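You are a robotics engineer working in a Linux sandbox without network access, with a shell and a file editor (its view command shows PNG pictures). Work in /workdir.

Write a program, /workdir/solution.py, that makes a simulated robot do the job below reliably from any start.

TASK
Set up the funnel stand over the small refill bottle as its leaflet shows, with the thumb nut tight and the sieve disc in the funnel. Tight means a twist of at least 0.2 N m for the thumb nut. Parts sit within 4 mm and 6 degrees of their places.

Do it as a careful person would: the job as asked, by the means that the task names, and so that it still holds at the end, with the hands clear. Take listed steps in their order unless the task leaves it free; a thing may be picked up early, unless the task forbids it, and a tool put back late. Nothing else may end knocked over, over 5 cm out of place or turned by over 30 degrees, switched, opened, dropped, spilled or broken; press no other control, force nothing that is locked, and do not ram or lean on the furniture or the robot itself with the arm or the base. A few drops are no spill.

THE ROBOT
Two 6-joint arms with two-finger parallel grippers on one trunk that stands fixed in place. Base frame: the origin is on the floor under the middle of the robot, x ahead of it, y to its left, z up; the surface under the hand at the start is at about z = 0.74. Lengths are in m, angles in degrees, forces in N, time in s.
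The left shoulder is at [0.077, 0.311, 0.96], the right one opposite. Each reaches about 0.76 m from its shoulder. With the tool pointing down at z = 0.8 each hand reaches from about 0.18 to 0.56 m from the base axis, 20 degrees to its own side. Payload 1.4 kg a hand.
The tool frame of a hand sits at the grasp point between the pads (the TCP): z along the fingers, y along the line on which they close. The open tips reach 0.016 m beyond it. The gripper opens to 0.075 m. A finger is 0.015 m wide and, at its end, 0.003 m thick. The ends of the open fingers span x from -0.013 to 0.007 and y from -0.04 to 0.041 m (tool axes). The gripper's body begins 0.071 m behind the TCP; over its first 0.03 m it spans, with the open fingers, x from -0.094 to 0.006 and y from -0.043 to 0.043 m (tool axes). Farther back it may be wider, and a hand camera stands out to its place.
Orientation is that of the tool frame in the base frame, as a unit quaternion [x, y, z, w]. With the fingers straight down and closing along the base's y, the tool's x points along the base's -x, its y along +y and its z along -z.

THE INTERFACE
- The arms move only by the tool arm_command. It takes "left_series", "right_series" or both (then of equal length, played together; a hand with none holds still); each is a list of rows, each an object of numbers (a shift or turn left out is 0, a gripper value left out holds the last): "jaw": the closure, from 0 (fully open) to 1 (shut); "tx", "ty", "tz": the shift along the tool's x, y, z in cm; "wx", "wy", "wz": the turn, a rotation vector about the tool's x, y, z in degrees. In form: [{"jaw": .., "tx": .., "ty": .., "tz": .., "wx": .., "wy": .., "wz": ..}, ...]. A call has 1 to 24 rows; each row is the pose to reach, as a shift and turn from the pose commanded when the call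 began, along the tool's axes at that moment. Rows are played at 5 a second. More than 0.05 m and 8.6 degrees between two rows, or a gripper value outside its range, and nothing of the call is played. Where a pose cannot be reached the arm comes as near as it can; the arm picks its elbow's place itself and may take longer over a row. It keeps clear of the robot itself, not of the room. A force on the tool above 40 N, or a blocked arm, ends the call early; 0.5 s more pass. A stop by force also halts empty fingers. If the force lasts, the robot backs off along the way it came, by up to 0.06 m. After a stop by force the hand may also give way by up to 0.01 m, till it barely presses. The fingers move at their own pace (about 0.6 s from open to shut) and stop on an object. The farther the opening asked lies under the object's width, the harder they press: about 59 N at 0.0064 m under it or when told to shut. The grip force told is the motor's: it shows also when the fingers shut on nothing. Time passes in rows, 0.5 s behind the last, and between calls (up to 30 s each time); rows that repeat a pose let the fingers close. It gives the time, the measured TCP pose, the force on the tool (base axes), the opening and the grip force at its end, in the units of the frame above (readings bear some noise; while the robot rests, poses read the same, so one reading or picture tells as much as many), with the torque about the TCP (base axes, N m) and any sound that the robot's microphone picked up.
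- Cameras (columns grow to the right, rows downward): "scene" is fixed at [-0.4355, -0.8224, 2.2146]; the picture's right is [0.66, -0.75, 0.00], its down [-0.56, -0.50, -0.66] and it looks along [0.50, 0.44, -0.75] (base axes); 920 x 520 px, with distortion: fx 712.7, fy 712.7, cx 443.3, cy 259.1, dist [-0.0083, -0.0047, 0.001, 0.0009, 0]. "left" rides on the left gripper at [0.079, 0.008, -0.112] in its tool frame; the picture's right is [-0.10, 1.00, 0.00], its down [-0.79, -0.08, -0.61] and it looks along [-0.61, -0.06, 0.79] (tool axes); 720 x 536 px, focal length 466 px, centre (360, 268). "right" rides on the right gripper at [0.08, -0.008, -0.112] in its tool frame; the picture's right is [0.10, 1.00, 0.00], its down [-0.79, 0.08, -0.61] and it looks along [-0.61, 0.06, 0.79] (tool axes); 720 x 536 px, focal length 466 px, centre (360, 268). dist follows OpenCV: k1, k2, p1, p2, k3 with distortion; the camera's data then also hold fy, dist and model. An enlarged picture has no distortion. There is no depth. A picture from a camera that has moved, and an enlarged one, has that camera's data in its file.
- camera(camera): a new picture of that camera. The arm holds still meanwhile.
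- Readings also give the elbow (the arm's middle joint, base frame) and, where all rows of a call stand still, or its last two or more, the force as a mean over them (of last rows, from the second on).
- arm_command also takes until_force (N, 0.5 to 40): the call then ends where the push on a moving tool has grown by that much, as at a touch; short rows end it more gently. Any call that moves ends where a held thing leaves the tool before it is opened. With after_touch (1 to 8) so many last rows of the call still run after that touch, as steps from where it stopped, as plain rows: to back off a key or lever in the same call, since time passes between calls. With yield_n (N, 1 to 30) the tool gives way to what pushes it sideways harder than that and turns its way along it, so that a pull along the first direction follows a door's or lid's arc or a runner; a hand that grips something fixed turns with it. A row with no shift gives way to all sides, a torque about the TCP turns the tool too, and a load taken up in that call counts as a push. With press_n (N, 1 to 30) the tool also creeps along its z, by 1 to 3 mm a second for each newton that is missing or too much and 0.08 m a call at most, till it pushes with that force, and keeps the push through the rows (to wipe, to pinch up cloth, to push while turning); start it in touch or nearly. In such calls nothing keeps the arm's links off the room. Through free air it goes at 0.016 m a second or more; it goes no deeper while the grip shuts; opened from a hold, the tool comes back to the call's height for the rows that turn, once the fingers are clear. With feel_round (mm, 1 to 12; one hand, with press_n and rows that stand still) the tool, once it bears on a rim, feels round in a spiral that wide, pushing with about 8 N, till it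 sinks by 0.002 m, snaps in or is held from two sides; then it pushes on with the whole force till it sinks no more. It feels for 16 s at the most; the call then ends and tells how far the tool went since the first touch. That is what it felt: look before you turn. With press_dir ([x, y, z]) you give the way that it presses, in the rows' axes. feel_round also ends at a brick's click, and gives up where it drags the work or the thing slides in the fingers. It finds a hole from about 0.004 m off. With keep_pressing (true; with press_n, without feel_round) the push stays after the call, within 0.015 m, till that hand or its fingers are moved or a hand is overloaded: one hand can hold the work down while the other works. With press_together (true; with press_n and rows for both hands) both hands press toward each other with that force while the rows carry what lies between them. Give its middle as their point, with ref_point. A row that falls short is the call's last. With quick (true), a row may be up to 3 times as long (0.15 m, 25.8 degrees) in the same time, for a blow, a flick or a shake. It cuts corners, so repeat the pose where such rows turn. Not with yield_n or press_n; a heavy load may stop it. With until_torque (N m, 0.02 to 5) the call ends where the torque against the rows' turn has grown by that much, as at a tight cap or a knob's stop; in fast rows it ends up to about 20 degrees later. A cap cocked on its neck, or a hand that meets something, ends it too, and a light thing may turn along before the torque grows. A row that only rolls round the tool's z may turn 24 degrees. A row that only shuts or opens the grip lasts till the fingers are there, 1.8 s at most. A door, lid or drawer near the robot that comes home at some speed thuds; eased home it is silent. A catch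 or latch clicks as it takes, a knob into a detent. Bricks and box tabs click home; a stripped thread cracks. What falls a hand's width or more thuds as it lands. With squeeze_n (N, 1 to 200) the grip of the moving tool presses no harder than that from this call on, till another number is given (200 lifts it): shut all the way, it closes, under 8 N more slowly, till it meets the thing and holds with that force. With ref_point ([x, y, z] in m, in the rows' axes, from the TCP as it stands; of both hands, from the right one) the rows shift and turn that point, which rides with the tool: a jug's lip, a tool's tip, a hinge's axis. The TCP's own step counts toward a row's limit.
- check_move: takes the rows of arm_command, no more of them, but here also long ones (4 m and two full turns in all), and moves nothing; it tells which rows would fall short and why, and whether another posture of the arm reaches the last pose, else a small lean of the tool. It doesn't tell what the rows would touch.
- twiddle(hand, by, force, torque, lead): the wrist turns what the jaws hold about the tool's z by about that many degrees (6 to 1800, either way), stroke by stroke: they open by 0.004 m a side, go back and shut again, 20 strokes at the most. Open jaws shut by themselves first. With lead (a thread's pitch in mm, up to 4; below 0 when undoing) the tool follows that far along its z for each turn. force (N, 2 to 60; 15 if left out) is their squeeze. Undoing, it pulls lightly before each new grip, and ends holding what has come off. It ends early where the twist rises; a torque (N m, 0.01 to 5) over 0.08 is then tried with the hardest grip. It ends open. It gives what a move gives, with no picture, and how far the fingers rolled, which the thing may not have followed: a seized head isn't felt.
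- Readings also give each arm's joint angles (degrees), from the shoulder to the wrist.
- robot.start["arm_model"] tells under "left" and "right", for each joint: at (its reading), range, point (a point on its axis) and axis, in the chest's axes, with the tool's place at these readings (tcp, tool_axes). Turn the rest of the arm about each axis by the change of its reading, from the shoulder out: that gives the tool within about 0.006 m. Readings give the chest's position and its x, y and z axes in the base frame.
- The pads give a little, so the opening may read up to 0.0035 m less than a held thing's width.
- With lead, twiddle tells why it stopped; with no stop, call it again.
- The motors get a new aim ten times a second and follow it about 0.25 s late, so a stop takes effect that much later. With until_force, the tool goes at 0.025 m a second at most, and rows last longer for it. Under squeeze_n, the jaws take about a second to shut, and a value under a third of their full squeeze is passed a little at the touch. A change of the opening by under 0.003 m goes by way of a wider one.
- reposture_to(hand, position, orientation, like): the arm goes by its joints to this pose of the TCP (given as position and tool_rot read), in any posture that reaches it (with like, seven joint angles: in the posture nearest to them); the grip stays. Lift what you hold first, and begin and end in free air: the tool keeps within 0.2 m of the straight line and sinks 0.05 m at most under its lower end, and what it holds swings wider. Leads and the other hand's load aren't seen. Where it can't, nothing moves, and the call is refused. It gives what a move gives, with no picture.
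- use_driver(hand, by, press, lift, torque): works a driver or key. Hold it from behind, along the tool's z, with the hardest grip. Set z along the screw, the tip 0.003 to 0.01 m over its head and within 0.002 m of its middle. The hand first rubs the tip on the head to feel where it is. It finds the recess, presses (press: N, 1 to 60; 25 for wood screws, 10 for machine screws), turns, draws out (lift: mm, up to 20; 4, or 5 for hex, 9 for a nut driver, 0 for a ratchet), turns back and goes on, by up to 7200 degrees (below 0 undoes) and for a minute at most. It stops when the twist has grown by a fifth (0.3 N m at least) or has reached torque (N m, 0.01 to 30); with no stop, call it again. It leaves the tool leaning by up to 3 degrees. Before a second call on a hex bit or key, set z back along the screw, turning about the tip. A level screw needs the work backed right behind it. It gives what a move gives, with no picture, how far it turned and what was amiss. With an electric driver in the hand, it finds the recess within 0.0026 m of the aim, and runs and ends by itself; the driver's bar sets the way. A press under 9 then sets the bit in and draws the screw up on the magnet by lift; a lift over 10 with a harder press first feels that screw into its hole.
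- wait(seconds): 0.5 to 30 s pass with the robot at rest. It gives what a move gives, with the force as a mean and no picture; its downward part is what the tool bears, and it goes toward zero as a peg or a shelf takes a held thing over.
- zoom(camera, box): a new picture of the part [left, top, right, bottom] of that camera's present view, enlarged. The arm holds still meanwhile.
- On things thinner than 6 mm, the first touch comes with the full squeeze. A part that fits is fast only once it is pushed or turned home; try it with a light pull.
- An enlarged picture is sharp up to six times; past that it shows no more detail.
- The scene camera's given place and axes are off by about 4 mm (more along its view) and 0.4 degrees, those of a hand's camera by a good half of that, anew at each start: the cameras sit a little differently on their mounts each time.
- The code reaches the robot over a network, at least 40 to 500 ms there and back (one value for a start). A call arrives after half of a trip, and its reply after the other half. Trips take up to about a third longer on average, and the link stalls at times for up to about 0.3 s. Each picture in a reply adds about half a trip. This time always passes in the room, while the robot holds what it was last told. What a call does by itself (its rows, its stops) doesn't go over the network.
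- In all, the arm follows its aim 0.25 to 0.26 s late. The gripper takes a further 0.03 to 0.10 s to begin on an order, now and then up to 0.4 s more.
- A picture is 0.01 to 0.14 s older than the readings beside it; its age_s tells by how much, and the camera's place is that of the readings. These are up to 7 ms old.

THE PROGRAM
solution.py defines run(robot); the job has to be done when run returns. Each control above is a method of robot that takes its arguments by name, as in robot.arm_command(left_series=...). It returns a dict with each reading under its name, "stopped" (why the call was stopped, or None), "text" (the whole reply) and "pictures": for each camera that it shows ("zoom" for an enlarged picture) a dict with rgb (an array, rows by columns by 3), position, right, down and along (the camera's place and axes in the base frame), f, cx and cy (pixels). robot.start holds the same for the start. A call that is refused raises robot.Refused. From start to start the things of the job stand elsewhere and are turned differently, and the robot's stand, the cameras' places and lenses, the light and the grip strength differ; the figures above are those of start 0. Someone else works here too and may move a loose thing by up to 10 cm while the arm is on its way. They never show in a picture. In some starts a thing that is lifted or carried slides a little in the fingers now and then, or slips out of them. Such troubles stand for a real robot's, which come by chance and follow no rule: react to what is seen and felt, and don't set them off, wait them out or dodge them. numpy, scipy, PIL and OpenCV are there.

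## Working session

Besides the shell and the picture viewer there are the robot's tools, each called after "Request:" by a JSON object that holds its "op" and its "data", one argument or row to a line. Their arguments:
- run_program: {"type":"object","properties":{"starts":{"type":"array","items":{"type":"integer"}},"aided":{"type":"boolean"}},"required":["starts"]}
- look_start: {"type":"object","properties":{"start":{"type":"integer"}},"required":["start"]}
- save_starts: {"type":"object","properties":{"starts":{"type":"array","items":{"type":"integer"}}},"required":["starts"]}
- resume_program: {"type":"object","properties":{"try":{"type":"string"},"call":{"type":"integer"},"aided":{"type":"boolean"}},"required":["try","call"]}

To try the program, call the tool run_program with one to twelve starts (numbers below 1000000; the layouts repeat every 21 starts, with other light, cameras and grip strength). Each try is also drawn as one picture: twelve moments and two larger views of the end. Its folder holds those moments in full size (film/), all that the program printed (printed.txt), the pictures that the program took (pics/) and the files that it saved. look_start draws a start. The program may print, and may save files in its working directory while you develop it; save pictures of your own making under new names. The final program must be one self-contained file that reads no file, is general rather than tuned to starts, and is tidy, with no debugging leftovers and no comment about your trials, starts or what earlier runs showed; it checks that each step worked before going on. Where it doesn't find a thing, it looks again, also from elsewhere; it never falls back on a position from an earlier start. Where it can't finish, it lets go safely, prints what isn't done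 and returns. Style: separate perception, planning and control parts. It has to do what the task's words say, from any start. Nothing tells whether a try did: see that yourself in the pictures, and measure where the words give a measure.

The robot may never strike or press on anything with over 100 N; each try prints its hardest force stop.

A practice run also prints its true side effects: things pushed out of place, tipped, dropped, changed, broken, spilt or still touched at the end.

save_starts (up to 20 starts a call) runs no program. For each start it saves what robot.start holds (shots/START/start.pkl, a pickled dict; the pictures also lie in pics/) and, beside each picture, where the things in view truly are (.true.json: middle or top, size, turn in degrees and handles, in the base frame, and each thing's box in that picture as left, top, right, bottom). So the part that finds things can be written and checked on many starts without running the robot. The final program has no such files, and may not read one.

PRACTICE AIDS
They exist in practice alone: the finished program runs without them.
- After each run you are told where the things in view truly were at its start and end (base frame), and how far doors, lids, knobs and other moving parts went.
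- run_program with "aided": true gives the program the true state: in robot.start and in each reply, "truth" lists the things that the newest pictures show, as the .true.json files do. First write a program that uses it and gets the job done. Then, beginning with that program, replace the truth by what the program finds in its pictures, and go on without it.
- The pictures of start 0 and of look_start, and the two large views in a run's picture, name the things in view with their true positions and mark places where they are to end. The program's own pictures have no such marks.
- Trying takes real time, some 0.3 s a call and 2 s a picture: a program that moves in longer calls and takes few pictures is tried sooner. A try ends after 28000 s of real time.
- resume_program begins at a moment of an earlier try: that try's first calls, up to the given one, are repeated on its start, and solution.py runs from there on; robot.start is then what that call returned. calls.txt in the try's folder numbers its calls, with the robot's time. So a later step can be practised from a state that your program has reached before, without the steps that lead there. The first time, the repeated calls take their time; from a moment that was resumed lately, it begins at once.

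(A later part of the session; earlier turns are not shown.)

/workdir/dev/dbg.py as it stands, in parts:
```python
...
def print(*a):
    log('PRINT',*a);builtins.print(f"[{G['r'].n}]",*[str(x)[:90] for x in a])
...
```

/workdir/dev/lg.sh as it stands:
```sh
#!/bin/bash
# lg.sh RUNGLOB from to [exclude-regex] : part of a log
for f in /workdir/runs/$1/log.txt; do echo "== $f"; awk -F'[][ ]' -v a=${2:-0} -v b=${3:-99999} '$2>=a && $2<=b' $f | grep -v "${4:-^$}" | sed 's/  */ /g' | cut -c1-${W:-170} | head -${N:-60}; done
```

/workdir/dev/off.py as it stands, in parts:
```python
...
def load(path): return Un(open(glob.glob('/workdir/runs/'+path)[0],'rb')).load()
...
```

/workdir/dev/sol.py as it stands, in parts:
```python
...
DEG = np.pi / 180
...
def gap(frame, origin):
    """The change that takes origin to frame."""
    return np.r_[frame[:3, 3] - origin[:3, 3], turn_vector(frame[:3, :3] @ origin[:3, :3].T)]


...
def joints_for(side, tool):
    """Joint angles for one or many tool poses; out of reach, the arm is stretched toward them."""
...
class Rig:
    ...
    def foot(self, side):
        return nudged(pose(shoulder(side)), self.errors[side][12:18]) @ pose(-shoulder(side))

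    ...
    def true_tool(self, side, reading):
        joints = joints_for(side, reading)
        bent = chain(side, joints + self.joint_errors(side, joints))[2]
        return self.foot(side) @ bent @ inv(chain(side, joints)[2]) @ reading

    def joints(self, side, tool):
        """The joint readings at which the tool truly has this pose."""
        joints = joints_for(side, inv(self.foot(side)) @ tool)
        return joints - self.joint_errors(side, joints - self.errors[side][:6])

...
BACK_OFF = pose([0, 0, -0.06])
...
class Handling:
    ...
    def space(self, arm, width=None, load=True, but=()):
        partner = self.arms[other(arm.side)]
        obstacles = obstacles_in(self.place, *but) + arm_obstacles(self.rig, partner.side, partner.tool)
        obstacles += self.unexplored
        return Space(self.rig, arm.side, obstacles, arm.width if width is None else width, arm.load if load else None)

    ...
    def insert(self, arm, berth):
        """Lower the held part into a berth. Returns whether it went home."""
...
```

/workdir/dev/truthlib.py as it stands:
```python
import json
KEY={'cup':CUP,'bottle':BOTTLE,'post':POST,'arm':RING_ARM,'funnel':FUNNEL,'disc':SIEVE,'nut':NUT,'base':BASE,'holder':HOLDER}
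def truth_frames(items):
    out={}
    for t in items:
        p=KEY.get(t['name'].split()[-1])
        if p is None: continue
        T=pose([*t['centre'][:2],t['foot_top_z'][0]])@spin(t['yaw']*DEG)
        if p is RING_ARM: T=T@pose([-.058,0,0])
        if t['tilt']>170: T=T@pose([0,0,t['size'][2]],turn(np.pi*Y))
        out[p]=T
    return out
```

```bash
cd /workdir; awk '$1>=440 && $1<=455' runs/039_start147/raw.txt | cut -c1-330; W=220 N=30 dev/lg.sh 039_start147 425 441; sed -n 1,200p dev/src/55_transfers.py
```

```text
440 right 1 {'tx': -0.68, 'ty': -0.26, 'tz': -0.88, 'wx': 0.94, 'wy': -0.39, 'wz': -1.02} {} [0.5136, -0.0828, 0.95] [18.6, 37.3, 0.0, 65.5, 55.0, 56.0, -59.3] [-9.5, -3.2, -3.9] [0.05, -0.06, -0.05] ["right joints allow a turn about the tool's z of: [180.0, -50.0]"]
441 right 3 {'tx': 0.0, 'ty': 0.0, 'tz': 0.0, 'wx': -0.0, 'wy': -0.0, 'wz': 0.0} {'squeeze_n': 200} [0.5138, -0.0837, 0.95] [18.5, 37.2, 0.0, 65.6, 55.0, 56.0, -59.3] [-0.9, -0.1, -0.5] [-0.01, 0.01, 0.04] ["right joints allow a turn about the tool's z of: [180.0, -50.0]"]
442 right 2 {'tx': 0.47, 'ty': -0.04, 'tz': 0.38, 'wx': -1.07, 'wy': 0.14, 'wz': -0.25} {} [0.5153, -0.0845, 0.9493] [18.3, 38.0, 0.0, 64.4, 56.1, 55.8, -60.3] [-7.7, -1.3, -0.2] [0.03, 0.03, 0.0] ["right joints allow a turn about the tool's z of: [180.0, -50.0]"]
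443 right 2 {'tx': -0.03, 'ty': -0.05, 'tz': 0.05, 'wx': -0.67, 'wy': 0.03, 'wz': -0.86} {} [0.516, -0.0837, 0.9497] [18.3, 38.8, 0.0, 62.9, 57.5, 55.7, -61.6] [-3.4, -0.3, -0.4] [0.02, -0.09, -0.02] ["right joints allow a turn about the tool's z of: [180.0, -50.0]"]
444 right 2 {'tx': 0.09, 'ty': -0.14, 'tz': -0.04, 'wx': -0.55, 'wy': 0.04, 'wz': -0.71} {} [0.5166, -0.0845, 0.9492] [18.2, 39.2, 0.0, 62.2, 58.2, 55.5, -62.5] [-3.7, 0.1, 0.7] [0.02, -0.04, -0.05] ["right joints allow a turn about the tool's z of: [190.0, -50.0]"]
445 right 2 {'tx': -0.0, 'ty': -0.07, 'tz': 0.04, 'wx': -0.65, 'wy': 0.03, 'wz': -0.83} {} [0.5174, -0.0846, 0.9489] [18.1, 40.2, 0.0, 60.5, 59.7, 55.2, -63.5] [-5.1, -0.2, -0.6] [0.09, -0.24, -0.27] ["right joints allow a turn about the tool's z of: [190.0, -50.0]"]
446 right 2 {'tx': 0.02, 'ty': -0.09, 'tz': 0.02, 'wx': -0.62, 'wy': 0.03, 'wz': -0.8} {} [0.5188, -0.0847, 0.9491] [18.0, 41.2, 0.0, 58.6, 61.3, 55.0, -64.5] [-1.3, 0.7, -0.7] [0.08, -0.3, -0.37] ["right joints allow a turn about the tool's z of: [190.0, -50.0]"]
447 right 2 {'tx': 0.01, 'ty': -0.08, 'tz': 0.03, 'wx': -0.64, 'wy': 0.03, 'wz': -0.82} {} [0.5189, -0.0846, 0.9489] [18.0, 41.5, 0.0, 58.1, 61.9, 54.9, -65.2] [-4.1, -0.3, 0.1] [0.11, -0.21, -0.32] ["right joints allow a turn about the tool's z of: [190.0, -50.0]"]
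448 right 2 {'tx': 0.06, 'ty': -0.11, 'tz': -0.01, 'wx': -0.59, 'wy': 0.03, 'wz': -0.75} {} [0.5202, -0.0847, 0.9489] [17.9, 42.8, 0.0, 55.8, 63.9, 54.7, -66.8] [-3.1, 0.1, -1.2] [0.08, -0.22, -0.35] ["right joints allow a turn about the tool's z of: [190.0, -40.0]"]
449 right 2 {'tx': 0.01, 'ty': -0.08, 'tz': 0.03, 'wx': -0.64, 'wy': 0.03, 'wz': -0.81} {} [0.521, -0.0843, 0.9485] [17.8, 44.2, 0.0, 53.4, 66.0, 54.2, -68.4] [-4.9, 0.0, -1.0] [0.06, -0.26, -0.35] ["right joints allow a turn about the tool's z of: [190.0, -40.0]"]
450 right 1 {'tx': -0.15, 'ty': -0.01, 'tz': -0.11, 'wx': 0.51, 'wy': 0.21, 'wz': 0.97} {} [0.5211, -0.0836, 0.949] [17.9, 44.2, 0.0, 53.3, 65.9, 54.3, -68.0] [7.0, 2.0, 2.0] [0.07, -0.11, -0.11] ["right joints allow a turn about the tool's z of: [190.0, -40.0]"]
451 right 3 {'tx': 0.0, 'ty': 0.0, 'tz': 0.0, 'wx': 0.0, 'wy': 0.0, 'wz': -0.0} {'squeeze_n': 200} [0.5211, -0.0837, 0.9489] [17.9, 44.2, 0.0, 53.3, 66.0, 54.3, -68.0] [1.5, 0.8, 0.7] [0.02, 0.05, 0.0] ["right joints allow a turn about the tool's z of: [190.0, -40.0]"]
452 right 4 {'tx': 0.25, 'ty': -0.41, 'tz': -5.91, 'wx': -0.17, 'wy': 0.34, 'wz': 0.31} {} [0.5453, -0.1179, 0.9994] [13.3, 47.6, 0.0, 36.4, 77.6, 53.3, -73.5] [-15.5, -1.0, -8.8] [0.16, -0.63, -0.07] ["right joints allow a turn about the tool's z of: [10.0, -40.0]"]
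453 right 4 {'tx': -0.45, 'ty': 0.3, 'tz': 4.32, 'wx': 0.49, 'wy': -0.21, 'wz': -0.24} {} [0.5236, -0.0922, 0.966] [16.9, 44.9, 0.0, 48.2, 70.8, 54.2, -69.4] [10.5, 1.4, 3.3] [0.0, 0.08, 0.03] ["right joints allow a turn about the tool's z of: [50.0, -40.0]"]
454 right 16 {'tx': -7.18, 'ty': 3.4, 'tz': -1.45, 'wx': 34.67, 'wy': 4.38, 'wz': 53.01} {} [0.4853, -0.0462, 1.0156] [30.9, 28.2, 0.0, 65.3, 51.4, 91.3, 3.8] [6.7, 2.4, 3.7] [-0.06, 0.1, -0.01] ["right joints allow a turn about the tool's z of: [110.0, -120.0]"]
== /workdir/runs/039_start147/log.txt
[429 873s] right 0.90/0.15 0.81/0.90 [-0.8 -1.4 1.4 0.8 -0.9 0. ] d55
[429 873s] left 0.77/0.29 0.80/0.93 [-0.9 1.2 1.2 -0.3 -0.3 0. ] d56
[429 873s] scene 0.75/0.26 0.84/1.00 [ 0.6 0.8 2.3 0.1 -0.2 -0. ] d57
[429 873s] gauge thumb nut [-0.1 0.1 1. 0.1 -0.4 -0. ] sd 1.6 T:[0.52, -0.04, 0.94] y-114.0 t0
[429 873s] MOVE cpu 80
[433 885s] right 0.74/0.66 0.79/0.79 [ 0. 0.3 1.7 1.1 0.5 -3.8] d58
[433 885s] gauge ring arm [-0.2 0.5 1.3 0.9 0.5 -3.7] sd 2.5 T:[0.516, -0.098, 0.927] y-94.0 t0
[433 885s] ring [ 0.5 0.2 1.3 0.5 -0.9 -3.7] T:[0.516, -0.098, 0.927] y-94.0 t0 T:[0.52, -0.04, 0.853] y-91.0 t0
[435 891s] examine ring arm 0.72/0.68 0.72/0.67 ('at', [506.0, -42.0, 923.0], 'tilt', 1, 'd', [-0.7, 1.0, 2.0, 0.3, 0.5, -0.4]) T:[0.516, -0.098, 0.927] y-94.0 t0 d59
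[437 893s] examine ring arm 0.73/0.79 0.73/0.79 ('at', [506.0, -42.0, 924.0], 'tilt', 1, 'd', [-0.4, 0.0, 0.3, 0.0, 0.1, -0.0]) T:[0.516, -0.098, 0.927] y-94.0 t0 d60
[441 898s] grip w 14.5 miss [ 0.1 0.3 -0.3] shift [ 0.2 -0.9 -0. -0.1 -0. -0.2]


# ======================================================================================
# Planning: how to take a part so that it can also be put where it belongs
# ======================================================================================

BACK_OFF = pose([0, 0, -0.06])
LEANS = np.arange(-180, 180, 7.5) * DEG
LAYOVER_COST = 1.2


@dataclass
class Transfer:
    side: str
    grip: Grip
    hold: np.ndarray        # the tool's pose in the part's frame
    start: np.ndarray       # the part's pose, turned as it is to be taken
    berth: Berth            # where it is to be left
    cost: float


def holds(part, grip):
    """Tool poses in a part's frame that put the pads, and nothing else, on a grip; and their costs."""
    rotations = np.concatenate([tool_turn(yaw * DEG, LEANS) for yaw in grip.yaws])
    tools = pose((np.array(grip.point) - grip.depth * rotations[..., 2]) * MM, rotations)
    balls = hand_balls(grip.opening * MM)
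    room = ((Obstacle(part.bulk).distance(carry(tools, balls[:, :3])) - balls[:, 3]) / balls[:, 4]).min(-1)
    return tools[room > 0], grip.cost + 3 * np.maximum(1 - room[room > 0], 0) ** 2


def handling_strain(space, part, berths, grasps):
    """The strain of each grasp on each twin of a part at each berth, with coming, going, lifting and turning."""
    frames = np.array([berth.frame for berth in berths])[:, None] @ part.twins()
    tools = frames @ grasps[:, None, None]
    lean, slant = np.arcsin(tools[..., 2, 0].clip(-1, 1)), tools[..., 2, 1]
    strain = np.where((tools[..., 2, 2] < 0.3) & (abs(slant) < 0.6), 0, np.inf)
    hovers = np.multiply.outer([[berth.hover] for berth in berths], Z)
    variants = [(1, tools), (0.6, tools @ BACK_OFF), (0.6, shifted(tools, hovers))]
    strokes = np.array([[berth.seat.stroke * DEG] for berth in berths])
    if strokes.any():
        variants += [(1, frames @ spin(sign * strokes) @ grasps[:, None, None]) for sign in (1, -1)]
    for weight, variant in variants:
        able = np.isfinite(strain)
        if able.any():
            strain[able] = np.maximum(strain[able], weight * space.strain(variant[able]))
    return strain + 0.15 * (lean / (20 * DEG) + 1) ** 2 + 8 * slant ** 2


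def table_berths(part, obstacles):
    """Ways to leave a part on the table, at free spots within easy reach: in the middle, left and right."""
    spots = table_grid(0.02).reshape(-1, 3)
    spots = spots[(spots[:, 0] > 0.26) & (spots[:, 0] < 0.54) & (spots[:, 1] > -0.5) & (spots[:, 1] < 0.33)]
    room = np.min([obstacle.distance(spots + height * Z) for obstacle in obstacles[1:] for height in (0.01, 0.07)], 0)
    merit = np.minimum(room - part.shape.radius, 0.08) - 0.15 * abs(spots[:, 0] - 0.38)
    free, berths = room > part.shape.radius + 0.01, []
    for y in (0, 0.2, -0.25) * 3:
        if free.any():
            spot = spots[free][(merit - 0.3 * abs(spots[:, 1] - y))[free].argmax()]
            berths += [Berth(shifted(frame, spot * [1, 1, 0]))
                       for rest in part.layovers for frame in part.lying(rest, 30 * DEG)]
            free &= norm(spots - spot, axis=1) > 0.1
    return berths


def plan_transfer(rig, part, start, goals, layovers, obstacles, variety):
    """The first leg of the easiest way from a berth to one of the goals, with up to two layovers; or None.

    Variety is a random cost on the holds, so that one that has failed is not chosen again and again.
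    """
    berths, options, tables = [start, *goals, *layovers], [], []
    for side, grip in itertools.product(SIDES, part.grips):
        grasps, costs = holds(part, grip)
        space = Space(rig, side, obstacles, grip.opening * MM, shut=grip.width * MM)
        strain = handling_strain(space, part, berths, grasps)
        costs += np.random.default_rng(int(100 * variety)).uniform(0, variety, len(costs))
        tables.append(strain + costs[:, None, None] / 2)
        options += [(side, grip, grasp) for grasp in grasps]
    strain = np.concatenate(tables)
    least = strain.min(-1)
    onward = np.r_[np.inf, np.zeros(len(goals)), np.full(len(layovers), np.inf)]
    for _ in range(2):
        further = (least + (least + onward).min(1, keepdims=True)).min(0) + LAYOVER_COST
        onward[1:] = np.minimum(onward, further)[1:]
    totals = least[:, :1] + least + onward
    option, target = np.unravel_index(totals.argmin(), totals.shape)
    if np.isinf(totals[option, target]):
        return None
    side, grip, grasp = options[option]
    starts, ends = (berth.frame @ part.twins() for berth in (start, berths[target]))
    sweep = effort(joints_for(side, starts @ grasp)[:, None], joints_for(side, ends @ grasp))
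    twin = (strain[option, 0, :, None] + strain[option, target] + 0.5 * sweep).min(1).argmin()
    return Transfer(side, grip, grasp, starts[twin], berths[target], totals[option, target])


def plan_putting(space, tool, load, berths):
    """Of these berths the easiest for a part as it is held, turned as it is to be left; None if none will do."""
    if not berths:
        return None
    strain = handling_strain(space, load.part, berths, inv(load.frame)[None] @ pose(-0.005 * Z))[0]
    frames = np.array([berth.frame for berth in berths])[:, None] @ load.part.twins()
    strain += 0.5 * effort(joints_for(space.side, frames @ inv(load.frame)), joints_for(space.side, tool))
    berth, twin = np.unravel_index(strain.argmin(), strain.shape)
    return Berth(frames[berth, twin], berths[berth].seat) if np.isfinite(strain.min()) else None


def plan_retreat(space, tool):
    """Where to draw an open hand back to: straight behind it, unless the joints or the room call for another way."""
    ways = np.array([(60, 0), (50, 10), (40, 25), (25, 40), (40, 0), (0, 50), (25, 0)]) * MM
    ends = np.array([shifted(tool @ pose(-back * Z), up * Z) for back, up in ways])
    return ends[(np.minimum(space.strain(ends), 9) + 0.5 * np.arange(len(ends))).argmin()]


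def lies_over(upper, upper_frame, part, frame):
    """Whether a thing is in the way of lifting a part."""
    points = carry(frame, part_balls(part)[:, :3]) + np.multiply.outer(np.arange(0.012, 0.07, 0.01), Z)[:, None]
    return Obstacle(upper.bulk, upper_frame).distance(points).min() < 0.008


def easiest_corner(space, mouth, load):
    """The corner of a square hole over which the held post can best be leant."""
    corners = np.array([[1, 1, 0], [1, -1, 0], [-1, 1, 0], [-1, -1, 0]]) @ mouth[:3, :3].T
    frames = np.array([[tilted_in(mouth, corner, 10, 3, height) for height in (16, -2)] for corner in corners])
    costs = space.strain(frames @ inv(load.frame)).max(1) - 0.1 * corners @ outward(space.side, mouth)
    return corners[costs.argmin()]


def stroke_ends(space, frame, load):
    """How far the held nut can be turned back and on from a pose without strain."""
    ends, limit = [], space.strain(frame @ inv(load.frame)) + 0.15
    for sign in (1, -1):
        angles = sign * np.arange(25, 61, 5) * DEG
        easy = np.cumprod(space.strain(frame @ spin(angles) @ inv(load.frame)) < limit)
        ends.append(angles[max(0, easy.sum() - 1)])
    return ends


def tilted_in(mouth, corner, tilt, inset, height):
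    """The post's pose when it leans over a corner of its foot, with that corner inset and raised by so many mm."""
    swing = unit(np.cross(Z, corner)) * tilt * DEG
    return shifted(pivoted(mouth, mouth[:3, 3] + 0.008 * corner, swing), (height * Z - inset * corner) * MM)


def parking(place, part):
    """Berths off the stand where a part can be left: its seat in the holder, and places on the table."""
    return place.berths(part, [HOLDER_SEATS]), table_berths(part, obstacles_in(place))


def plan_move(place, part, goals, variety, *ignored):
    """The first transfer on a loose part's way to one of the goals; None if there is no way."""
    start, obstacles = place.whereabouts(part), obstacles_in(place, part, *ignored)
    transfer = plan_transfer(place.rig, part, start, goals, [], obstacles, variety)
    if transfer is None or transfer.cost > 2 + variety / 4:
        transfer = plan_transfer(place.rig, part, start, goals, sum(parking(place, part), []), obstacles, variety)
    return transfer


def plan_step(place, part, variety):
    """The part to move next and how, for this one to come on the stand: itself, or one that is in its way.

    The transfer is None if there is no way.
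    """
    frame, goals = place.loose[part], place.berths(part, [STAND_SEATS])
    others = [thing for thing in place.loose if thing.grips and thing is not part]
    blockers = [thing for thing in others if lies_over(thing, place.loose[thing], part, frame)]
    transfer = None if blockers else plan_move(place, part, goals, variety)
    if not blockers and (transfer is None or transfer.cost > 3.3 + variety):
        for thing in others:
            if min(norm(place.loose[thing][:2, 3] - end[:2, 3]) for end in (frame, goals[0].frame)) < 0.17:
                eased = plan_move(place, part, goals, variety, thing)
                if eased and (transfer is None or eased.cost < transfer.cost - 1):
                    blockers.append(thing)
    for thing in blockers:
        for berths in filter(None, parking(place, thing)):
            aside = plan_move(place, thing, berths, variety)
            if aside:
                return thing, aside
    return part, transfer
```

```bash
cd /workdir; cat dev/src/35_rig.py; cat dev/off.py; cat dev/src/50_planning.py
```

```text
# ======================================================================================
# Perception: where the hands and cameras truly are
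# ======================================================================================

def read_tool(reply, side):
    return pose(reply[side + "_position"], Rotation.from_quat(reply[side + "_tool_rot"]).as_matrix())


class Rig:
    """The errors of the readings, estimated from views of the stand's base from many sides.

    Each camera has 24 numbers: joint zeros, joint give under weight, the pose of the arm's foot
    and that of the camera on its mount. The scene camera uses only the last six.
    """

    def __init__(self, start):
        views = {name: View(name, picture) for name, picture in start["pictures"].items()}
        self.mounts = {side: inv(read_tool(start, side)) @ views[side].told for side in SIDES}
        self.errors = {name: np.zeros(24) for name in views}
        spread = np.r_[np.array([0.7, 0.7, 0.7, 3.5, 3.5, 4.0, 0.01, 0.05, 0.12, 0.6, 1.0, 2.0]) * DEG,
                       np.array([10, 10, 6]) * MM, np.array([0.4, 0.7, 0.3]) * DEG, [2.5 * MM] * 3, [0.25 * DEG] * 3]
        self.priors = {name: np.diag(spread ** -2) for name in views}
        self.priors["scene"][18:, 18:] = belief([4, 4, 8], 0.4)
        self.guesses = {name: np.zeros(24) for name in views}
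        self.base, self.sightings = None, []
        for side in SIDES:
            self.use_fingers(side, views[side], read_tool(start, side), start[side + "_grip_width"])

    def forget_base(self):
        self.base, self.sightings = None, []
        self.errors = {name: guess.copy() for name, guess in self.guesses.items()}

    def foot(self, side):
        return nudged(pose(shoulder(side)), self.errors[side][12:18]) @ pose(-shoulder(side))

    def joint_errors(self, side, joints):
        return self.errors[side][:6] + self.errors[side][6:12] * weight_torques(*chain(side, joints))

    def true_tool(self, side, reading):
        joints = joints_for(side, reading)
        bent = chain(side, joints + self.joint_errors(side, joints))[2]
        return self.foot(side) @ bent @ inv(chain(side, joints)[2]) @ reading

    def joints(self, side, tool):
        """The joint readings at which the tool truly has this pose."""
        joints = joints_for(side, inv(self.foot(side)) @ tool)
        return joints - self.joint_errors(side, joints - self.errors[side][:6])

    def links(self, side, joints):
        """The true joint points, axes and tool pose at these readings."""
        points, axes, tool = chain(side, joints + self.joint_errors(side, joints))
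        foot = self.foot(side)
        return carry(foot, points), axes @ foot[:3, :3].T, foot @ tool

    def lens(self, side):
        """The hand camera's pose in the tool's frame."""
        return self.mounts[side] @ nudged(pose(), self.errors[side][18:])

    def true_camera(self, name, told):
        if name == "scene":
            return told @ nudged(pose(), self.errors[name][18:])
        return self.true_tool(name, told @ inv(self.mounts[name])) @ self.lens(name)

    def slopes(self, name, told, point):
        """How a point that a camera sees moves with each of that camera's errors."""
        camera = self.true_camera(name, told)
        slopes = np.zeros((6, 24))
        slopes[:3, 18:21] = camera[:3, :3]
        hinges = [(slice(21, 24), camera[:3, 3], camera[:3, :3].T)]
        if name != "scene":
            points, axes, tool = self.links(name, joints_for(name, told @ inv(self.mounts[name])))
            hinges += [(slice(0, 6), points, axes), (slice(15, 18), shoulder(name), np.eye(3))]
            slopes[:3, 12:15] = np.eye(3)
        for columns, centres, directions in hinges:
            slopes[:, columns] = np.c_[np.cross(directions, point - centres), directions].T
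        if name != "scene":
            slopes[:, 6:12] = slopes[:, :6] * weight_torques(points, axes, tool)
        return slopes

    def use_fingers(self, side, view, tool, width):
        """Fix a camera's place on its hand from the fingers in its picture."""
        fingers = fit(finger_edges(width), tool, view, belief(3, 0.3), search=0.006)
        lens = inv(fingers.frame) @ view.frame
        slopes = np.eye(6)
        slopes[:3, 3:] = np.cross(np.eye(3), -lens[:3, 3]).T
        slopes = both(fingers.frame[:3, :3]) @ slopes @ both(lens[:3, :3])
        seen = slopes.T @ loosened(fingers.information, belief(0.2, 0.1)) @ slopes
        self.priors[side][18:, 18:] += seen
        change = gap(inv(self.mounts[side]) @ lens, pose())
        self.errors[side][18:] = self.guesses[side][18:] = np.linalg.solve(self.priors[side][18:, 18:], seen @ change)

    def use_base(self, view, found):
        """Add a fit of the base, and adjust the errors and the base's pose to all of them."""
        information = loosened(trust(BASE, view, found), belief(0.6, 0.15))
        axes = both(view.frame[:3, :3])
        self.sightings.append((view.camera, view.told, inv(view.frame) @ found.frame, axes.T @ information @ axes))
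        if self.base is None:
            self.base = nearest_rest(BASE, found.frame)
        for robust in (False, True, True, True):
            self.adjust(robust)

    def adjust(self, robust):
        """One round of least squares; if robust, sightings that disagree count less."""
        columns = {name: np.arange(24) + 24 * i for i, name in enumerate(self.errors)}
        matrix, pull, on_table = np.eye(75), np.zeros(75), np.eye(6)[:, [0, 1, 5]]
        for name, prior in self.priors.items():
            matrix[np.ix_(columns[name], columns[name])] += prior
            pull[columns[name]] = prior @ (self.guesses[name] - self.errors[name])
        for name, told, relative, information in self.sightings:
            camera = self.true_camera(name, told)
            miss = gap(self.base, camera @ relative)
            weight = both(camera[:3, :3]) @ information @ both(camera[:3, :3]).T
            weight = weight / (1 + robust * miss @ weight @ miss / 20)
            slopes = np.c_[self.slopes(name, told, (camera @ relative)[:3, 3]), -on_table]
            used = np.r_[columns[name], 72:75]
            matrix[np.ix_(used, used)] += slopes.T @ weight @ slopes
            pull[used] += slopes.T @ weight @ miss
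        step = np.linalg.solve(matrix, pull)
        self.errors = {name: errors + step[columns[name]] for name, errors in self.errors.items()}
        self.base = nudged(self.base, on_table @ step[72:])
import sys,glob,pickle,json,time
sys.path.insert(0,'/workdir/dev')
from sol import *
import sol
from vis import *
exec(open('/workdir/dev/truthlib.py').read())
np.set_printoptions(precision=1,suppress=True,linewidth=200)
U=np.array([1e3,1e3,1e3,1/DEG,1/DEG,1/DEG]);PARTS={p.name:p for p in THINGS}
class Un(pickle.Unpickler):
    def persistent_load(s,k): return None if k=='R' else PARTS[k[1:]] if k[0]=='P' else getattr(sol,k[1:])
def load(path): return Un(open(glob.glob('/workdir/runs/'+path)[0],'rb')).load()
def pic(run,name):
    d=json.load(open(f'/workdir/runs/{run}/pics/{name}.json'));d['rgb']=cv2.imread(f'/workdir/runs/{run}/pics/{name}.png')[:,:,::-1].copy();return d
def pics_by_call(run):
    calls=[int(l.split()[0]) for l in open(f'/workdir/runs/{run}/calls.txt') if l.split()[-1] in('camera','zoom')]
    names=[f.split('/')[-1][:-4] for f in sorted(glob.glob(f'/workdir/runs/{run}/pics/*.png'),key=lambda f:int(f.split('/')[-1].split('_')[0]))][3:]
    return dict(zip(calls,names))
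def overlay(view,items,screens=()):
    im=np.ascontiguousarray(view.rgb[:,:,::-1])
    for (sh,T),col in zip(items,[(0,255,0),(255,0,255),(255,255,0),(0,255,255)]*5):
        for p in Outline(sh,T,view,list(screens)).pixels: cv2.circle(im,(int(p[0]*8),int(p[1]*8)),7,col,-1,cv2.LINE_AA,3)
    return im


# ======================================================================================
# Planning: free space and routes
# ======================================================================================

def rod(start, end, radius_mm):
    return Obstacle([drum(radius_mm, -radius_mm, norm(end - start) / MM + radius_mm)], along(start, end))


SURROUNDINGS = [
    Obstacle([brick(2000, 2000, 0, TABLE / MM)]),
    Obstacle([brick(*PLATFORM), drum(90, 0, 790), drum(60, 860, 1600, -40)]),
    *(Obstacle([drum(75, 860, 1020)], pose(shoulder(side) * [1, 1, 0])) for side in SIDES),
    Obstacle([brick(2000, 500, 0, 2000)], pose([0, 1.08, 0])),
    Obstacle([brick(2000, 500, 0, 2000)], pose([0, -1.26, 0])),
]
# Where the tallest things may stand, for as long as they have not been found.
UNEXPLORED = [Obstacle([brick(1000, 1000, 0, 945, 1170), brick(500, 1000, 0, 1010, 1060)])]
RESTING_JOINTS = {side: np.array([25 * sign, -12, 98, 72, 0, 0]) * DEG for side, sign in SIDES.items()}
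# Stops near the ends of a route: so far up, back toward the shoulder, and ahead of the robot.
DETOURS = np.array([(40, 0, 0), (90, 10, 0), (160, 40, 0), (70, 70, 0), (250, 80, 0), (0, 0, 40), (40, 0, 60)]) * MM


def outward(side, frame):
    """The level direction from a shoulder to a pose."""
    return unit((frame[:3, 3] - shoulder(side)) * [1, 1, 0])


def hand_balls(width, shut=None):
    """Balls that cover the hand, perhaps also as it shuts to a width: centre, radius, and the comfortable gap."""
    balls = []
    for z, back, thick in ((16, -6, 3), (8, -11, 3.5), (-2, -18, 5), (-16, -27, 7), (-33, -45, 15), (-48, -94, 30)):
        xs = np.linspace(back, 7, 2 + (7 - back) // 22)
        for x, y, sign in itertools.product(xs, ((shut or width) / MM / 2, width / MM / 2 + thick), (1, -1)):
            balls.append([x, sign * y, z, 0, 1 + (16 - z) / 10])
    balls += [[x, y, -75, 17, 10] for x in (-80, -56, -32, -8) for y in (-36, -12, 12, 36)]
    balls += [[-44, 0, z, 38, 15] for z in (-110, -145, -180)]
    balls += [[86, 0, -124, 21, 12], [50, 0, -125, 13, 12], [15, 0, -125, 13, 12]]
    return np.array(balls) * MM


def part_balls(part):
    """Points on the surface of a part, in the form of hand_balls."""
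    points = []
    for x, bottom, top, half_x, half_y, corner in part.bulk:
        rim = np.array([[1, 1], [1, 0], [1, -1], [0, -1], [-1, -1], [-1, 0], [-1, 1], [0, 1]], float)
        rim = (unit(rim) if corner else rim) * [half_x, half_y] + [x, 0]
        points += [[*xy, z, 0, 3] for xy in rim for z in np.linspace(bottom, top, 2 + int(top - bottom) // 40)]
    return np.array(points) * MM


def effort(joints, others):
    """About how far the arm sweeps between postures, in metres."""
    return norm((joints - others) * [0.45, 0.45, 0.35, 0.2, 0.2, 0.12], axis=-1)


class Space:
    """The room that one arm has, with its fingers this far open and perhaps a part in them."""

    def __init__(self, rig, side, obstacles, width=OPEN, load=None, shut=None):
        self.rig, self.side, self.obstacles = rig, side, obstacles
        balls = hand_balls(width, shut)
        if load:
            held = part_balls(load.part)
            balls = np.vstack([balls, np.c_[carry(load.frame, held[:, :3]), held[:, 3:]]])
        self.centres = balls[:, :3]
        self.radii = np.r_[balls[:, 3], 0.048, np.full(9, 0.045)]
        self.comfort = np.r_[balls[:, 4], np.full(10, 0.02)]

    def gaps(self, joints):
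        """The distance of each ball of the arm from the nearest obstacle."""
        points, axes, tool = self.rig.links(self.side, joints)
        shares = np.linspace(0, 1, 7)[:, None]
        arm = [points[..., 4:5, :] + 0.07 * axes[..., 4:5, :], (points[..., 3:4, :] + points[..., 4:5, :]) / 2,
               points[..., 2:3, :] * shares + points[..., 3:4, :] * (1 - shares),
               0.75 * points[..., 2:3, :] + 0.25 * points[..., 1:2, :]]
        centres = np.concatenate([carry(tool, self.centres), *arm], -2)
        return np.min([obstacle.distance(centres) for obstacle in self.obstacles], 0) - self.radii

    def strain(self, tools):
        """How tight each pose is for joints and room: 0 is easy, infinite is not possible."""
        joints = self.rig.joints(self.side, tools).reshape(-1, 6)
        margin, strain = joint_margin(joints), np.full(len(joints), np.inf)
        able = margin > 1.5 * DEG
        if able.any():
            room = (self.gaps(joints[able]) / self.comfort).min(-1)
            strain[able] = np.where(room > 0, 3 * np.maximum(1 - room, 0) ** 2, np.inf)
            strain[able] += 2 * np.maximum(1 - margin[able] / (18 * DEG), 0) ** 2
            strain[able] += np.clip((STEADY_ELBOW - joints[able, 2]) / (10 * DEG), 0, 1.4) ** 2
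        return strain.reshape(tools.shape[:-2])

    def route(self, start, goal, wanted=0.025):
        """Tool poses that lead from start to goal, well clear of everything; None if there are none."""
        rng = np.random.default_rng(0)
        stops = [start, goal] + [shifted(end, up * Z - back * outward(self.side, end) + ahead * X)
                                 for end in (start, goal) for up, back, ahead in DETOURS]
        for _ in range(24):
            between = nudged(start, gap(goal, start) * rng.uniform())
            between[:3, 3] = [*(between[:2, 3] + rng.normal([-0.05, 0], 0.08)), rng.uniform(0.9, 1.2)]
            stops.append(between)
        stops = np.array(stops)
        joints = self.rig.joints(self.side, stops)
        if joint_margin(joints[1]) < 0:
            return None
        near_ends = self.gaps(joints[:2]) - 0.002

        def clear(postures):
            travel = norm(self.rig.links(self.side, postures)[2][:, None, :3, 3] - stops[:2, :3, 3], axis=-1)
            needed = np.minimum(wanted, (near_ends.min(-1) + 0.25 * travel).min(-1))
            return self.gaps(postures).min(-1) > needed

        usable = clear(joints) & (joint_margin(joints) > 3 * DEG)
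        lengths = effort(joints[:, None], joints)
        between = [i for i in np.flatnonzero(usable) if i > 1]
        options = [(0, *via, 1) for count in range(3) for via in itertools.permutations(between, count)]
        options.sort(key=lambda way: lengths[way[:-1], way[1:]].sum() + 0.05 * len(way))
        legs = {}
        for way in options:
            for a, b in zip(way, way[1:]):
                if (a, b) not in legs:
                    postures = np.linspace(joints[a], joints[b], 2 + int(lengths[a, b] / 0.02))[1:]
                    legs[a, b] = postures if clear(postures).all() else None
                if legs[a, b] is None:
                    break
            else:
                postures = np.vstack([np.vstack([legs[leg], legs[leg][-1]]) for leg in zip(way, way[1:])])
                return self.rig.links(self.side, postures)[2]
        return None


HAND_BULK = [brick(10, 42, -15, 16, -3), brick(30, 55, -45, -15, -22), brick(52, 70, -90, -45, -44),
             drum(34, -205, -90, -44), brick(60, 20, -142, -108, 42)]


def arm_obstacles(rig, side, tool):
    points, axes, _ = rig.links(side, rig.joints(side, tool))
    return [Obstacle(HAND_BULK, tool, 0.01), rod(points[1], points[2], 55), rod(points[2], points[3], 55),
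            rod(points[3], points[4], 50), rod(points[4], points[4] + 0.06 * axes[4], 55)]


def obstacles_in(place, *but):
    return SURROUNDINGS + [Obstacle(part.bulk, frame) for part, frame in place.others(*but).items()]
```

```bash
cd /workdir; ls runs/039_start147/*.pkl | tr '\n' ' '; python3 - <<'E'
import sys;sys.path.insert(0,'dev')
from off import *
h,j=load('039_start147/job453.pkl');rig=h.rig
J=pickle.load(open('runs/039_start147/joints.pkl','rb'))
print(rig.errors['right'][:12]/DEG)
for n,side,ld,r,c,reading in J:
    if n in(451,452,453):
        print(n,'start',joints_for(side,c[0])/DEG,'cmd',joints_for(side,c[-1])/DEG,'read',joints_for(side,reading)/DEG)
        print('  miss reading',gap(c[-1],reading)*U,' true move',gap(rig.true_tool(side,reading),rig.true_tool(side,c[0]))*U)
        if n==452:
            t0=rig.true_tool(side,c[0]);sp=h.space(h.arms[side]);print(t0[:3,2]*60, rig.joints(side,t0@BACK_OFF)/DEG, joints_for(side, inv(rig.foot(side))@t0@BACK_OFF)/DEG)
E
```

```text
runs/039_start147/job0.pkl runs/039_start147/job120.pkl runs/039_start147/job167.pkl runs/039_start147/job195.pkl runs/039_start147/job229.pkl runs/039_start147/job429.pkl runs/039_start147/job453.pkl runs/039_start147/job482.pkl runs/039_start147/job487.pkl runs/039_start147/job52.pkl runs/039_start147/job522.pkl runs/039_start147/job554.pkl runs/039_start147/job85.pkl runs/039_start147/joints.pkl runs/039_start147/views.pkl [-0.3  0.2  0.5  4.4  1.2 -2.9 -0.   0.   0.1 -0.3 -0.   0.1]
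451 start [ 17.9  44.1  53.4  65.9  35.7 -68. ] cmd [ 17.8  44.5  52.1  66.8  35.8 -69. ] read [ 17.9  44.3  53.1  66.1  35.7 -68. ]
  miss reading [ 1.5 -0.4  2.6  0.  -0.6  0.7]  true move [-0.  -0.1 -0.1 -0.1  0.1  0. ]
452 start [ 17.9  44.3  53.1  66.1  35.7 -68. ] cmd [ 13.3  48.   35.2  83.9  36.6 -74.3] read [ 13.3  47.6  36.3  77.5  36.7 -73.4]
  miss reading [-20.8  -5.1  -3.3  -1.4   4.9   0.7]  true move [ 24.7 -32.2  50.2   1.5  -5.2  -0.2]
[ -1.7  37.  -47.2] [ 13.5  46.8  37.6  82.5  36.4 -73.6] [ 13.2  47.   38.4  86.8  37.6 -76.4]
453 start [ 13.3  47.6  36.3  77.5  36.7 -73.4] cmd [ 16.9  44.3  49.3  70.2  35.8 -69.9] read [ 16.9  45.   48.   71.   35.8 -69.4]
  miss reading [-0.7 -0.5 -1.  -0.  -0.4  0.4]  true move [-22.1  24.2 -32.9  -1.5   4.7   0.3]
```

```bash
cd /workdir; python3 - <<'E'
import sys;sys.path.insert(0,'dev')
from off import *
hi=[]
for f in sorted(glob.glob('runs/03[4-9]*/joints.pkl')):
    for n,side,ld,r,c,reading in pickle.load(open(f,'rb')):
        a,b=joints_for(side,c[-1])/DEG,joints_for(side,reading)/DEG
        if not r and abs(a-b)[3:].max()>3.5 and abs(a[1]-b[1])<2.5: print(f[5:17],n,side,ld,a,b-a)
        if b[3]>76 and abs(b[4])>15: hi.append([b[3],b[4],b[5],a[3]-b[3]])
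hi=np.array(hi);print(len(hi));print(hi[np.argsort(-abs(hi[:,1]))][:25])
E
grep -n "452" runs/039_start147/calls.txt | head -3
```

```text
034_start12/ 382 right False [ 21.6  34.1  73.5  38.   35.4 -47.9] [-0.3 -1.5  0.2  6.9  0.9  1.9]
034_start12/ 383 right False [ 21.9  34.1  73.5  37.5  35.1 -47.9] [-0.4 -1.5  0.2  7.3  1.1  1.9]
034_start12/ 386 right False [ 16.6  28.9  68.   57.8  38.7 -51.7] [ 0.8  0.2  3.5 -9.7 -1.  -0.9]
034_start15/ 127 right True [ 28.4  44.4  64.   55.3 -20.   63.5] [-1.4 -0.4  0.2  3.  -5.2 -1. ]
034_start15/ 128 right True [  4.3  43.5  74.3  56.  -23.6  85.8] [ 2.4 -1.2 -1.9  1.4  5.2  0.5]
034_start15/ 129 right True [  4.2  43.5  74.3  56.  -23.9  85.5] [ 1.7 -1.2 -1.4  0.2  4.1  0.1]
034_start9/j 783 right False [ 22.1  19.5  94.9  34.5  21.8 -31.8] [-0.2 -0.7  0.7  4.8 -0.4  1.1]
034_start9/j 784 right False [ 22.3  19.5  94.9  34.   21.6 -31.8] [-0.2 -0.4  0.3  5.7 -0.3  1.2]
034_start9/j 787 right False [ 18.6  12.6  91.1  51.4  23.2 -34.5] [ 0.5 -0.1  1.6 -6.5  0.  -0.7]
035_start3/j 567 right False [ 10.5  45.5  51.8  58.9  28.3 -41.5] [-0.1 -2.1  1.8  4.5 -0.4  1.7]
035_start3/j 568 right False [ 10.7  45.5  51.8  58.4  28.3 -41.5] [-0.4 -1.9  1.5  5.1 -0.3  1.8]
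035_start3/j 571 right False [  7.1  42.1  43.3  76.3  30.3 -43.7] [ 0.3 -0.7  4.6 -8.6  0.5 -1.1]
036_start100 513 left True [-14.4  36.9  62.1  61.2 -16.   37.2] [ 0.1 -1.2  1.  -1.8  0.8 -4.3]
036_start100 525 left True [-17.9  34.7  64.2  58.6   6.2 -20.3] [ 0.1  0.2 -0.3 -0.4  1.2 -3.8]
036_start106 431 left True [-30.3  34.6  65.9  57.2  -3.2  11.9] [-0.1 -0.1 -0.4 -0.3  1.  -3.5]
036_start106 438 left True [-33.5  40.1  56.   68.6  18.6 -46.3] [ 0.1  0.2 -0.8  0.8  0.6 -3.6]
037_start101 429 right True [39.2 34.6 67.9 46.4 -7.6 15.1] [-0.1 -1.1  0.7 -1.8  1.7 -3.6]
037_start101 438 right True [ 33.3  40.5  56.8  58.3  22.3 -42.6] [ 0.1 -0.  -0.4  0.4  1.3 -3.6]
037_start114 541 right True [ 25.2  33.2  66.9  61.6  12.3 -33.8] [ 0.  -0.4  0.6 -0.6  1.2 -3.6]
037_start116 403 right True [32.6 33.8 70.6 51.3 -6.5 13.4] [-0.2 -0.9  0.3 -0.8  1.5 -3.6]
037_start117 413 right True [ 33.1  39.4  59.5  51.  -11.7  17.2] [-0.4 -0.7  0.1 -1.3  1.3 -4. ]
037_start117 423 right True [ 27.1  40.9  56.1  54.7  18.1 -37.5] [-0.1  0.6 -0.9  0.2  1.3 -4.1]
037_start119 393 left True [-33.3  32.4  70.4  56.3  16.5 -39.7] [ 0.  -0.2 -0.2  0.5  1.3 -3.6]
037_start120 322 left False [ 25.3 -12.5  97.9  72.3  -0.1  -0.2] [-1.5  1.8 -4.6  4.5  3.2 -0.2]
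037_start120 323 left False [ 25.3 -12.5  97.9  72.3  -0.1  -0.2] [-1.3  1.9 -4.8  4.6  3.1 -0.2]
038_start133 462 right True [ 33.9  38.3  61.4  53.9  12.1 -18.9] [-0.1  0.3 -1.1  0.9  1.7 -3.6]
039_start142 764 left True [-14.9  36.2  63.6  59.2 -14.   32.4] [-0.1 -0.9  0.6 -1.3  1.1 -3.7]
039_start142 774 left True [-18.2  34.9  64.4  58.3   7.6 -21.3] [-0.   0.  -0.4 -0.4  1.6 -4. ]
039_start142 816 left True [-14.4  37.3  61.3  61.5 -16.4  38.2] [-0.1 -1.   0.9 -1.7  0.9 -4. ]
039_start142 826 left True [-19.   35.9  62.2  61.   11.8 -34.1] [ 0.  -0.   0.   0.2  1.5 -3.8]
039_start142 829 left True [-18.3  33.9  65.8  56.5   6.7 -19.6] [ 0.1  0.1 -0.2  0.1  1.6 -4. ]
039_start146 455 right True [ 33.4  43.1  52.8  61.5  20.4 -38.4] [-0.  -0.4  0.1 -0.4  1.5 -3.8]
039_start146 463 right True [ 33.2  42.5  53.8  61.2  20.3 -38.2] [-0.1 -0.1 -0.3 -0.   1.4 -4.1]
039_start147 452 right False [ 13.3  48.   35.2  83.9  36.6 -74.3] [-0.  -0.4  1.1 -6.3  0.   0.9]
039_start148 429 left True [-30.4  35.2  65.5  57.5  -3.5  12.1] [-0.1 -0.6  0.3 -0.9  1.1 -3.5]
334
[[  80.5  -48.  -106.     0.3]
 [  83.1  -47.9   85.    -1.5]
 [  80.3  -47.9 -106.9    0.2]
 [  81.1  -47.7  -56.8   -0.1]
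 [  80.7  -47.6 -107.3    0.1]
 [  79.   -47.4  -54.6    0.2]
 [  80.3  -47.3 -107.9    0.3]
 [  81.2  -47.3  -52.7   -0.5]
 [  81.4  -47.3  -54.6    0.3]
 [  79.4  -47.2  -54.3    0.3]
 [  79.7  -47.1  -55.5   -0.1]
 [  78.9  -47.   -54.8    0. ]
 [  78.9   47.    73.1    0.4]
 [  80.5  -46.8  -54.8    0.1]
 [  77.    46.6  -64.5    2.9]
 [  83.5   46.4  -65.9    0.3]
 [  78.6   46.4   73.2   -0.4]
 [  79.5   46.4   73.4    0.2]
 [  76.4   46.1  -76.3    0.6]
 [  82.7  -45.9 -111.9   -0.2]
 [  78.4   45.9  -83.9   -0.2]
 [  78.2  -45.8  -57.3   -0.2]
 [  79.7  -45.6  -54.4   -0.2]
 [  78.4  -45.5  -56.    -0. ]
 [  79.6  -45.2  -57.2   -0.1]]
452:452 911.0 s arm_command
```

```bash
cd /workdir; f(){ echo $1; awk -v a=$2 -v b=$3 '$1>=a && $1<=b' runs/$1/raw.txt | sed "s/'//g;s/right joints allow a turn about the tool.s z of//;s/right joints allow a turn about the tools z of//" | cut -c1-260; awk -v a=$2 -v b=$3 '$1>=a && $1<=b' runs/$1/calls.txt | tr '\n' ' '; echo; }; f 034_start12 382 389; f 035_start3 567 574; f 034_start9 784 789;  f 039_start147 450 454 | tail -1; W=200 dev/lg.sh 035_start3 560 578;  W=200 dev/lg.sh 034_start12 375 392
```

```text
034_start12
382 right 14 {tx: -1.16, ty: -0.46, tz: 1.04, wx: -76.15, wy: -5.86, wz: -79.25} {} [0.4965, -0.0515, 0.9578] [21.3, 32.6, 0.0, 73.8, 44.8, 53.7, -46.0] [-15.4, -5.1, 0.7] [-0.1, -0.06, -0.21] [": [170.0, -70.0]"]
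383 right 1 {tx: -0.18, ty: -0.08, tz: 0.12, wx: 0.35, wy: -0.07, wz: -0.46} {} [0.4961, -0.0501, 0.9579] [21.5, 32.6, 0.0, 73.6, 44.9, 53.8, -46.1] [-7.4, -4.2, 3.6] [-0.08, 0.0, -0.15] [": [170.0, -70.0]"]
384 right 1 {tx: 0.0, ty: 0.01, tz: -0.0, wx: -0.01, wy: 0.01, wz: 0.01} {} [0.4961, -0.0501, 0.9579] [21.5, 32.6, 0.0, 73.6, 44.9, 53.7, -46.1] [-7.5, -4.7, 3.7] [-0.07, 0.0, -0.15] [": [170.0, -70.0]"]
385 right 3 {tx: 0.0, ty: 0.0, tz: 0.0, wx: -0.0, wy: -0.0, wz: 0.0} {squeeze_n: 200} [0.4938, -0.0496, 0.9584] [21.5, 32.7, 0.0, 73.3, 45.6, 53.3, -46.1] [-8.3, -4.7, 4.3] [-0.1, 0.0, -0.12] [": [170.0, -70.0]"]
386 right 5 {tx: -0.41, ty: -0.08, tz: -6.37, wx: -0.31, wy: -0.03, wz: -0.12} {} [0.5107, -0.0811, 0.9971] [17.4, 29.1, 0.0, 71.5, 48.1, 52.3, -52.6] [-0.3, 0.2, 0.2] [-0.01, -0.03, -0.03] [": [180.0, -60.0]"]
387 right 9 {tx: -2.27, ty: 2.02, tz: -0.1, wx: 19.71, wy: 8.05, wz: 22.21} {} [0.4921, -0.0632, 1.0154] [26.4, 21.5, 0.0, 78.0, 40.1, 78.0, -19.9] [4.6, 1.4, 1.9] [0.02, 0.05, 0.01] [": [140.0, -100.0]"]
389 right 3 {tx: 0.97, ty: -0.03, tz: 2.57, wx: -0.22, wy: 0.68, wz: 0.36} {} [0.5007, -0.0592, 0.9958] [26.4, 23.6, 0.0, 79.3, 36.7, 78.2, -19.6] [-0.1, -1.0, 1.5] [-0.02, 0.08, -0.04] [": [140.0, -100.0]"]
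382 855.2 s arm_command 383 856.0 s arm_command 384 856.8 s arm_command 385 858.0 s arm_command 386 859.6 s arm_command 387 862.4 s arm_command 388 862.4 s camera 389 864.2 s arm_command 
035_start3
567 right 12 {tx: -0.67, ty: -1.07, tz: 0.32, wx: -52.12, wy: 2.08, wz: -70.27} {} [0.541, -0.1586, 0.9495] [10.3, 43.3, 0.0, 53.8, 63.2, 62.1, -39.8] [-11.1, -1.9, -0.9] [-0.03, -0.07, -0.11] [": [160.0, -70.0]"]
568 right 1 {tx: -0.27, ty: 0.01, tz: 0.12, wx: 0.16, wy: -0.33, wz: -0.44} {} [0.5413, -0.1582, 0.9495] [10.4, 43.5, 0.0, 53.4, 63.4, 62.1, -39.7] [-9.6, -2.9, 1.5] [-0.19, -0.06, -0.09] [": [160.0, -70.0]"]
569 right 1 {tx: -0.0, ty: 0.0, tz: -0.0, wx: -0.0, wy: 0.0, wz: 0.0} {} [0.5413, -0.1581, 0.9496] [10.4, 43.5, 0.0, 53.4, 63.4, 62.1, -39.7] [-7.5, -1.4, 1.9] [-0.17, 0.0, -0.09] [": [160.0, -70.0]"]
570 right 3 {tx: 0.0, ty: -0.0, tz: 0.0, wx: -0.0, wy: 0.0, wz: -0.0} {squeeze_n: 200} [0.5407, -0.1523, 0.9513] [10.7, 43.7, 0.0, 52.9, 63.6, 60.9, -39.8] [-6.5, -1.9, 2.9] [-0.12, 0.17, -0.14] [": [160.0, -70.0]"]
571 right 4 {tx: -0.58, ty: 0.4, tz: -6.15, wx: -0.77, wy: -1.15, wz: -0.55} {} [0.5491, -0.1773, 0.9953] [7.4, 41.2, 0.0, 48.1, 67.6, 59.2, -44.6] [12.9, 1.3, 3.6] [-0.08, 0.09, -0.1] [": [170.0, -70.0]"]
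572 right 16 {tx: -1.2, ty: 3.04, tz: 0.56, wx: 28.88, wy: -1.73, wz: 35.03} {} [0.5279, -0.1515, 1.0004] [17.2, 24.4, 0.0, 75.2, 43.2, 89.7, 3.1] [-0.2, -1.0, -0.7] [0.04, -0.01, 0.06] [": [110.0, -120.0]"]
574 right 3 {tx: -0.33, ty: -0.04, tz: 2.42, wx: 0.35, wy: -0.06, wz: 0.2} {} [0.5428, -0.1469, 0.9856] [17.3, 28.1, 0.0, 73.2, 41.5, 90.1, 3.3] [-9.5, -4.1, -2.2] [-0.02, 0.1, 0.06] [": [110.0, -120.0]"]
567 1216.6 s arm_command 568 1217.5 s arm_command 569 1218.4 s arm_command 570 1219.9 s arm_command 571 1221.5 s arm_command 572 1225.7 s arm_command 573 1226.0 s camera 574 1227.9 s arm_command 
034_start9
784 right 1 {tx: -0.23, ty: -0.01, tz: 0.09, wx: 0.27, wy: -0.31, wz: -0.38} {} [0.4383, -0.1035, 0.9338] [22.1, 19.1, 0.0, 95.1, 39.8, 68.7, -30.7] [-8.7, -3.8, 0.6] [-0.05, -0.17, -0.08] [": [150.0, -80.0]"]
785 right 1 {tx: 0.0, ty: 0.0, tz: 0.0, wx: -0.0, wy: 0.0, wz: 0.0} {} [0.4383, -0.1034, 0.9339] [22.1, 19.1, 0.0, 95.1, 39.8, 68.7, -30.7] [-6.2, -3.6, 0.9] [-0.04, -0.11, -0.09] [": [150.0, -80.0]"]
786 right 3 {tx: 0.0, ty: 0.0, tz: 0.0, wx: -0.0, wy: 0.0, wz: -0.0} {squeeze_n: 200} [0.4362, -0.1024, 0.9342] [22.3, 18.9, 0.0, 95.4, 39.8, 68.5, -30.7] [-5.7, -3.6, 3.4] [-0.02, -0.19, -0.1] [": [150.0, -80.0]"]
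787 right 4 {tx: -0.11, ty: 0.12, tz: -6.38, wx: -0.21, wy: -0.32, wz: -0.38} {} [0.4396, -0.1244, 0.988] [19.0, 12.5, 0.0, 92.8, 44.8, 66.7, -35.2] [1.4, 2.2, 0.6] [-0.02, -0.04, -0.1] [": [160.0, -80.0]"]
788 right 14 {tx: -3.01, ty: 0.29, tz: -0.09, wx: 15.07, wy: 15.36, wz: 26.69} {} [0.4482, -0.1029, 1.0127] [26.6, 26.2, 0.0, 65.1, 66.0, 88.5, -3.1] [-2.8, -0.2, -2.6] [0.05, -0.01, -0.01] [": [120.0, -120.0]"]
784 1553.3 s arm_command 785 1554.2 s arm_command 786 1555.4 s arm_command 787 1556.8 s arm_command 788 1560.7 s arm_command 789 1560.8 s camera 
450 908.1 s arm_command 451 909.5 s arm_command 452 911.0 s arm_command 453 912.5 s arm_command 454 916.7 s arm_command 
== /workdir/runs/035_start3/log.txt
[564 1211s] tighten True 22 axis [ 569.7 -145.1 937.4] hand [ 0.7 3.4 -0.9] grip [ 0.2 -0.5 -0. ] M 0.56 w 25.1 N 0.94 -70.0 A -94.0 0 P -92.0
[571 1222s] PRINT Setback: the right arm did not get through (it fell short).
[571 1222s] MOVE cpu 115
[571 1222s] TAKE thumb nut right 0 lean 37 cost 0.3 -> post
[573 1226s] examine thumb nut 0.85/1.00 0.88/1.00 0.47/1.00 ('at', [573.0, -141.0, 935.0], 'tilt', 0, 'd', [1.6, 1.0, 2.7, 0.1, -0.2, -0.0]) T:[0.57, -0.141, 0.94] y-68.0 t0 d78
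[575 1228s] examine thumb nut 0.85/1.00 0.85/1.00 0.48/1.00 ('at', [572.0, -141.0, 935.0], 'tilt', 0, 'd', [-0.8, -0.1, 0.1, 0.1, -0.1, 0.0]) T:[0.57, -0.141, 0.94] y-68.0 t0 d79
== /workdir/runs/034_start12/log.txt
[378 844s] load ['0.00/0.00', '0.00/0.00', '0.64/0.55', '0.63/0.61', '0.66/0.41', '0.49/0.35', '0.71/0.40', '0.55/0.54'] [ 1.9 0.2 -1.1 0.1 6.8 -0.1] w 25.6 d74
[379 849s] run_down False 110 axis [518.4 -45.4 928.5] hand [ 0.5 0.9 -0. ] grip [ 1.9 -0.3 1.2] M 0.11 w 25.2 N 0.941 34.0 A -93.0 1 P -90.0
[386 860s] PRINT Setback: the right arm did not get through (it fell short).
[386 860s] MOVE cpu 104
[386 860s] TAKE thumb nut right 0 lean 37 cost 0.6 -> post
[388 862s] examine thumb nut 0.68/1.00 0.74/1.00 ('at', [518.0, -46.0, 931.0], 'tilt', 0, 'd', [-1.4, -3.0, -1.1, 0.2, -0.1, 0.0]) T:[0.52, -0.041, 0.94] y23.0 t175 d75
[390 864s] examine thumb nut 0.62/1.00 0.64/0.95 ('at', [517.0, -46.0, 931.0], 'tilt', 0, 'd', [-1.1, 0.9, -0.1, 0.0, -0.1, -0.0]) T:[0.52, -0.041, 0.94] y23.0 t175 d76
```

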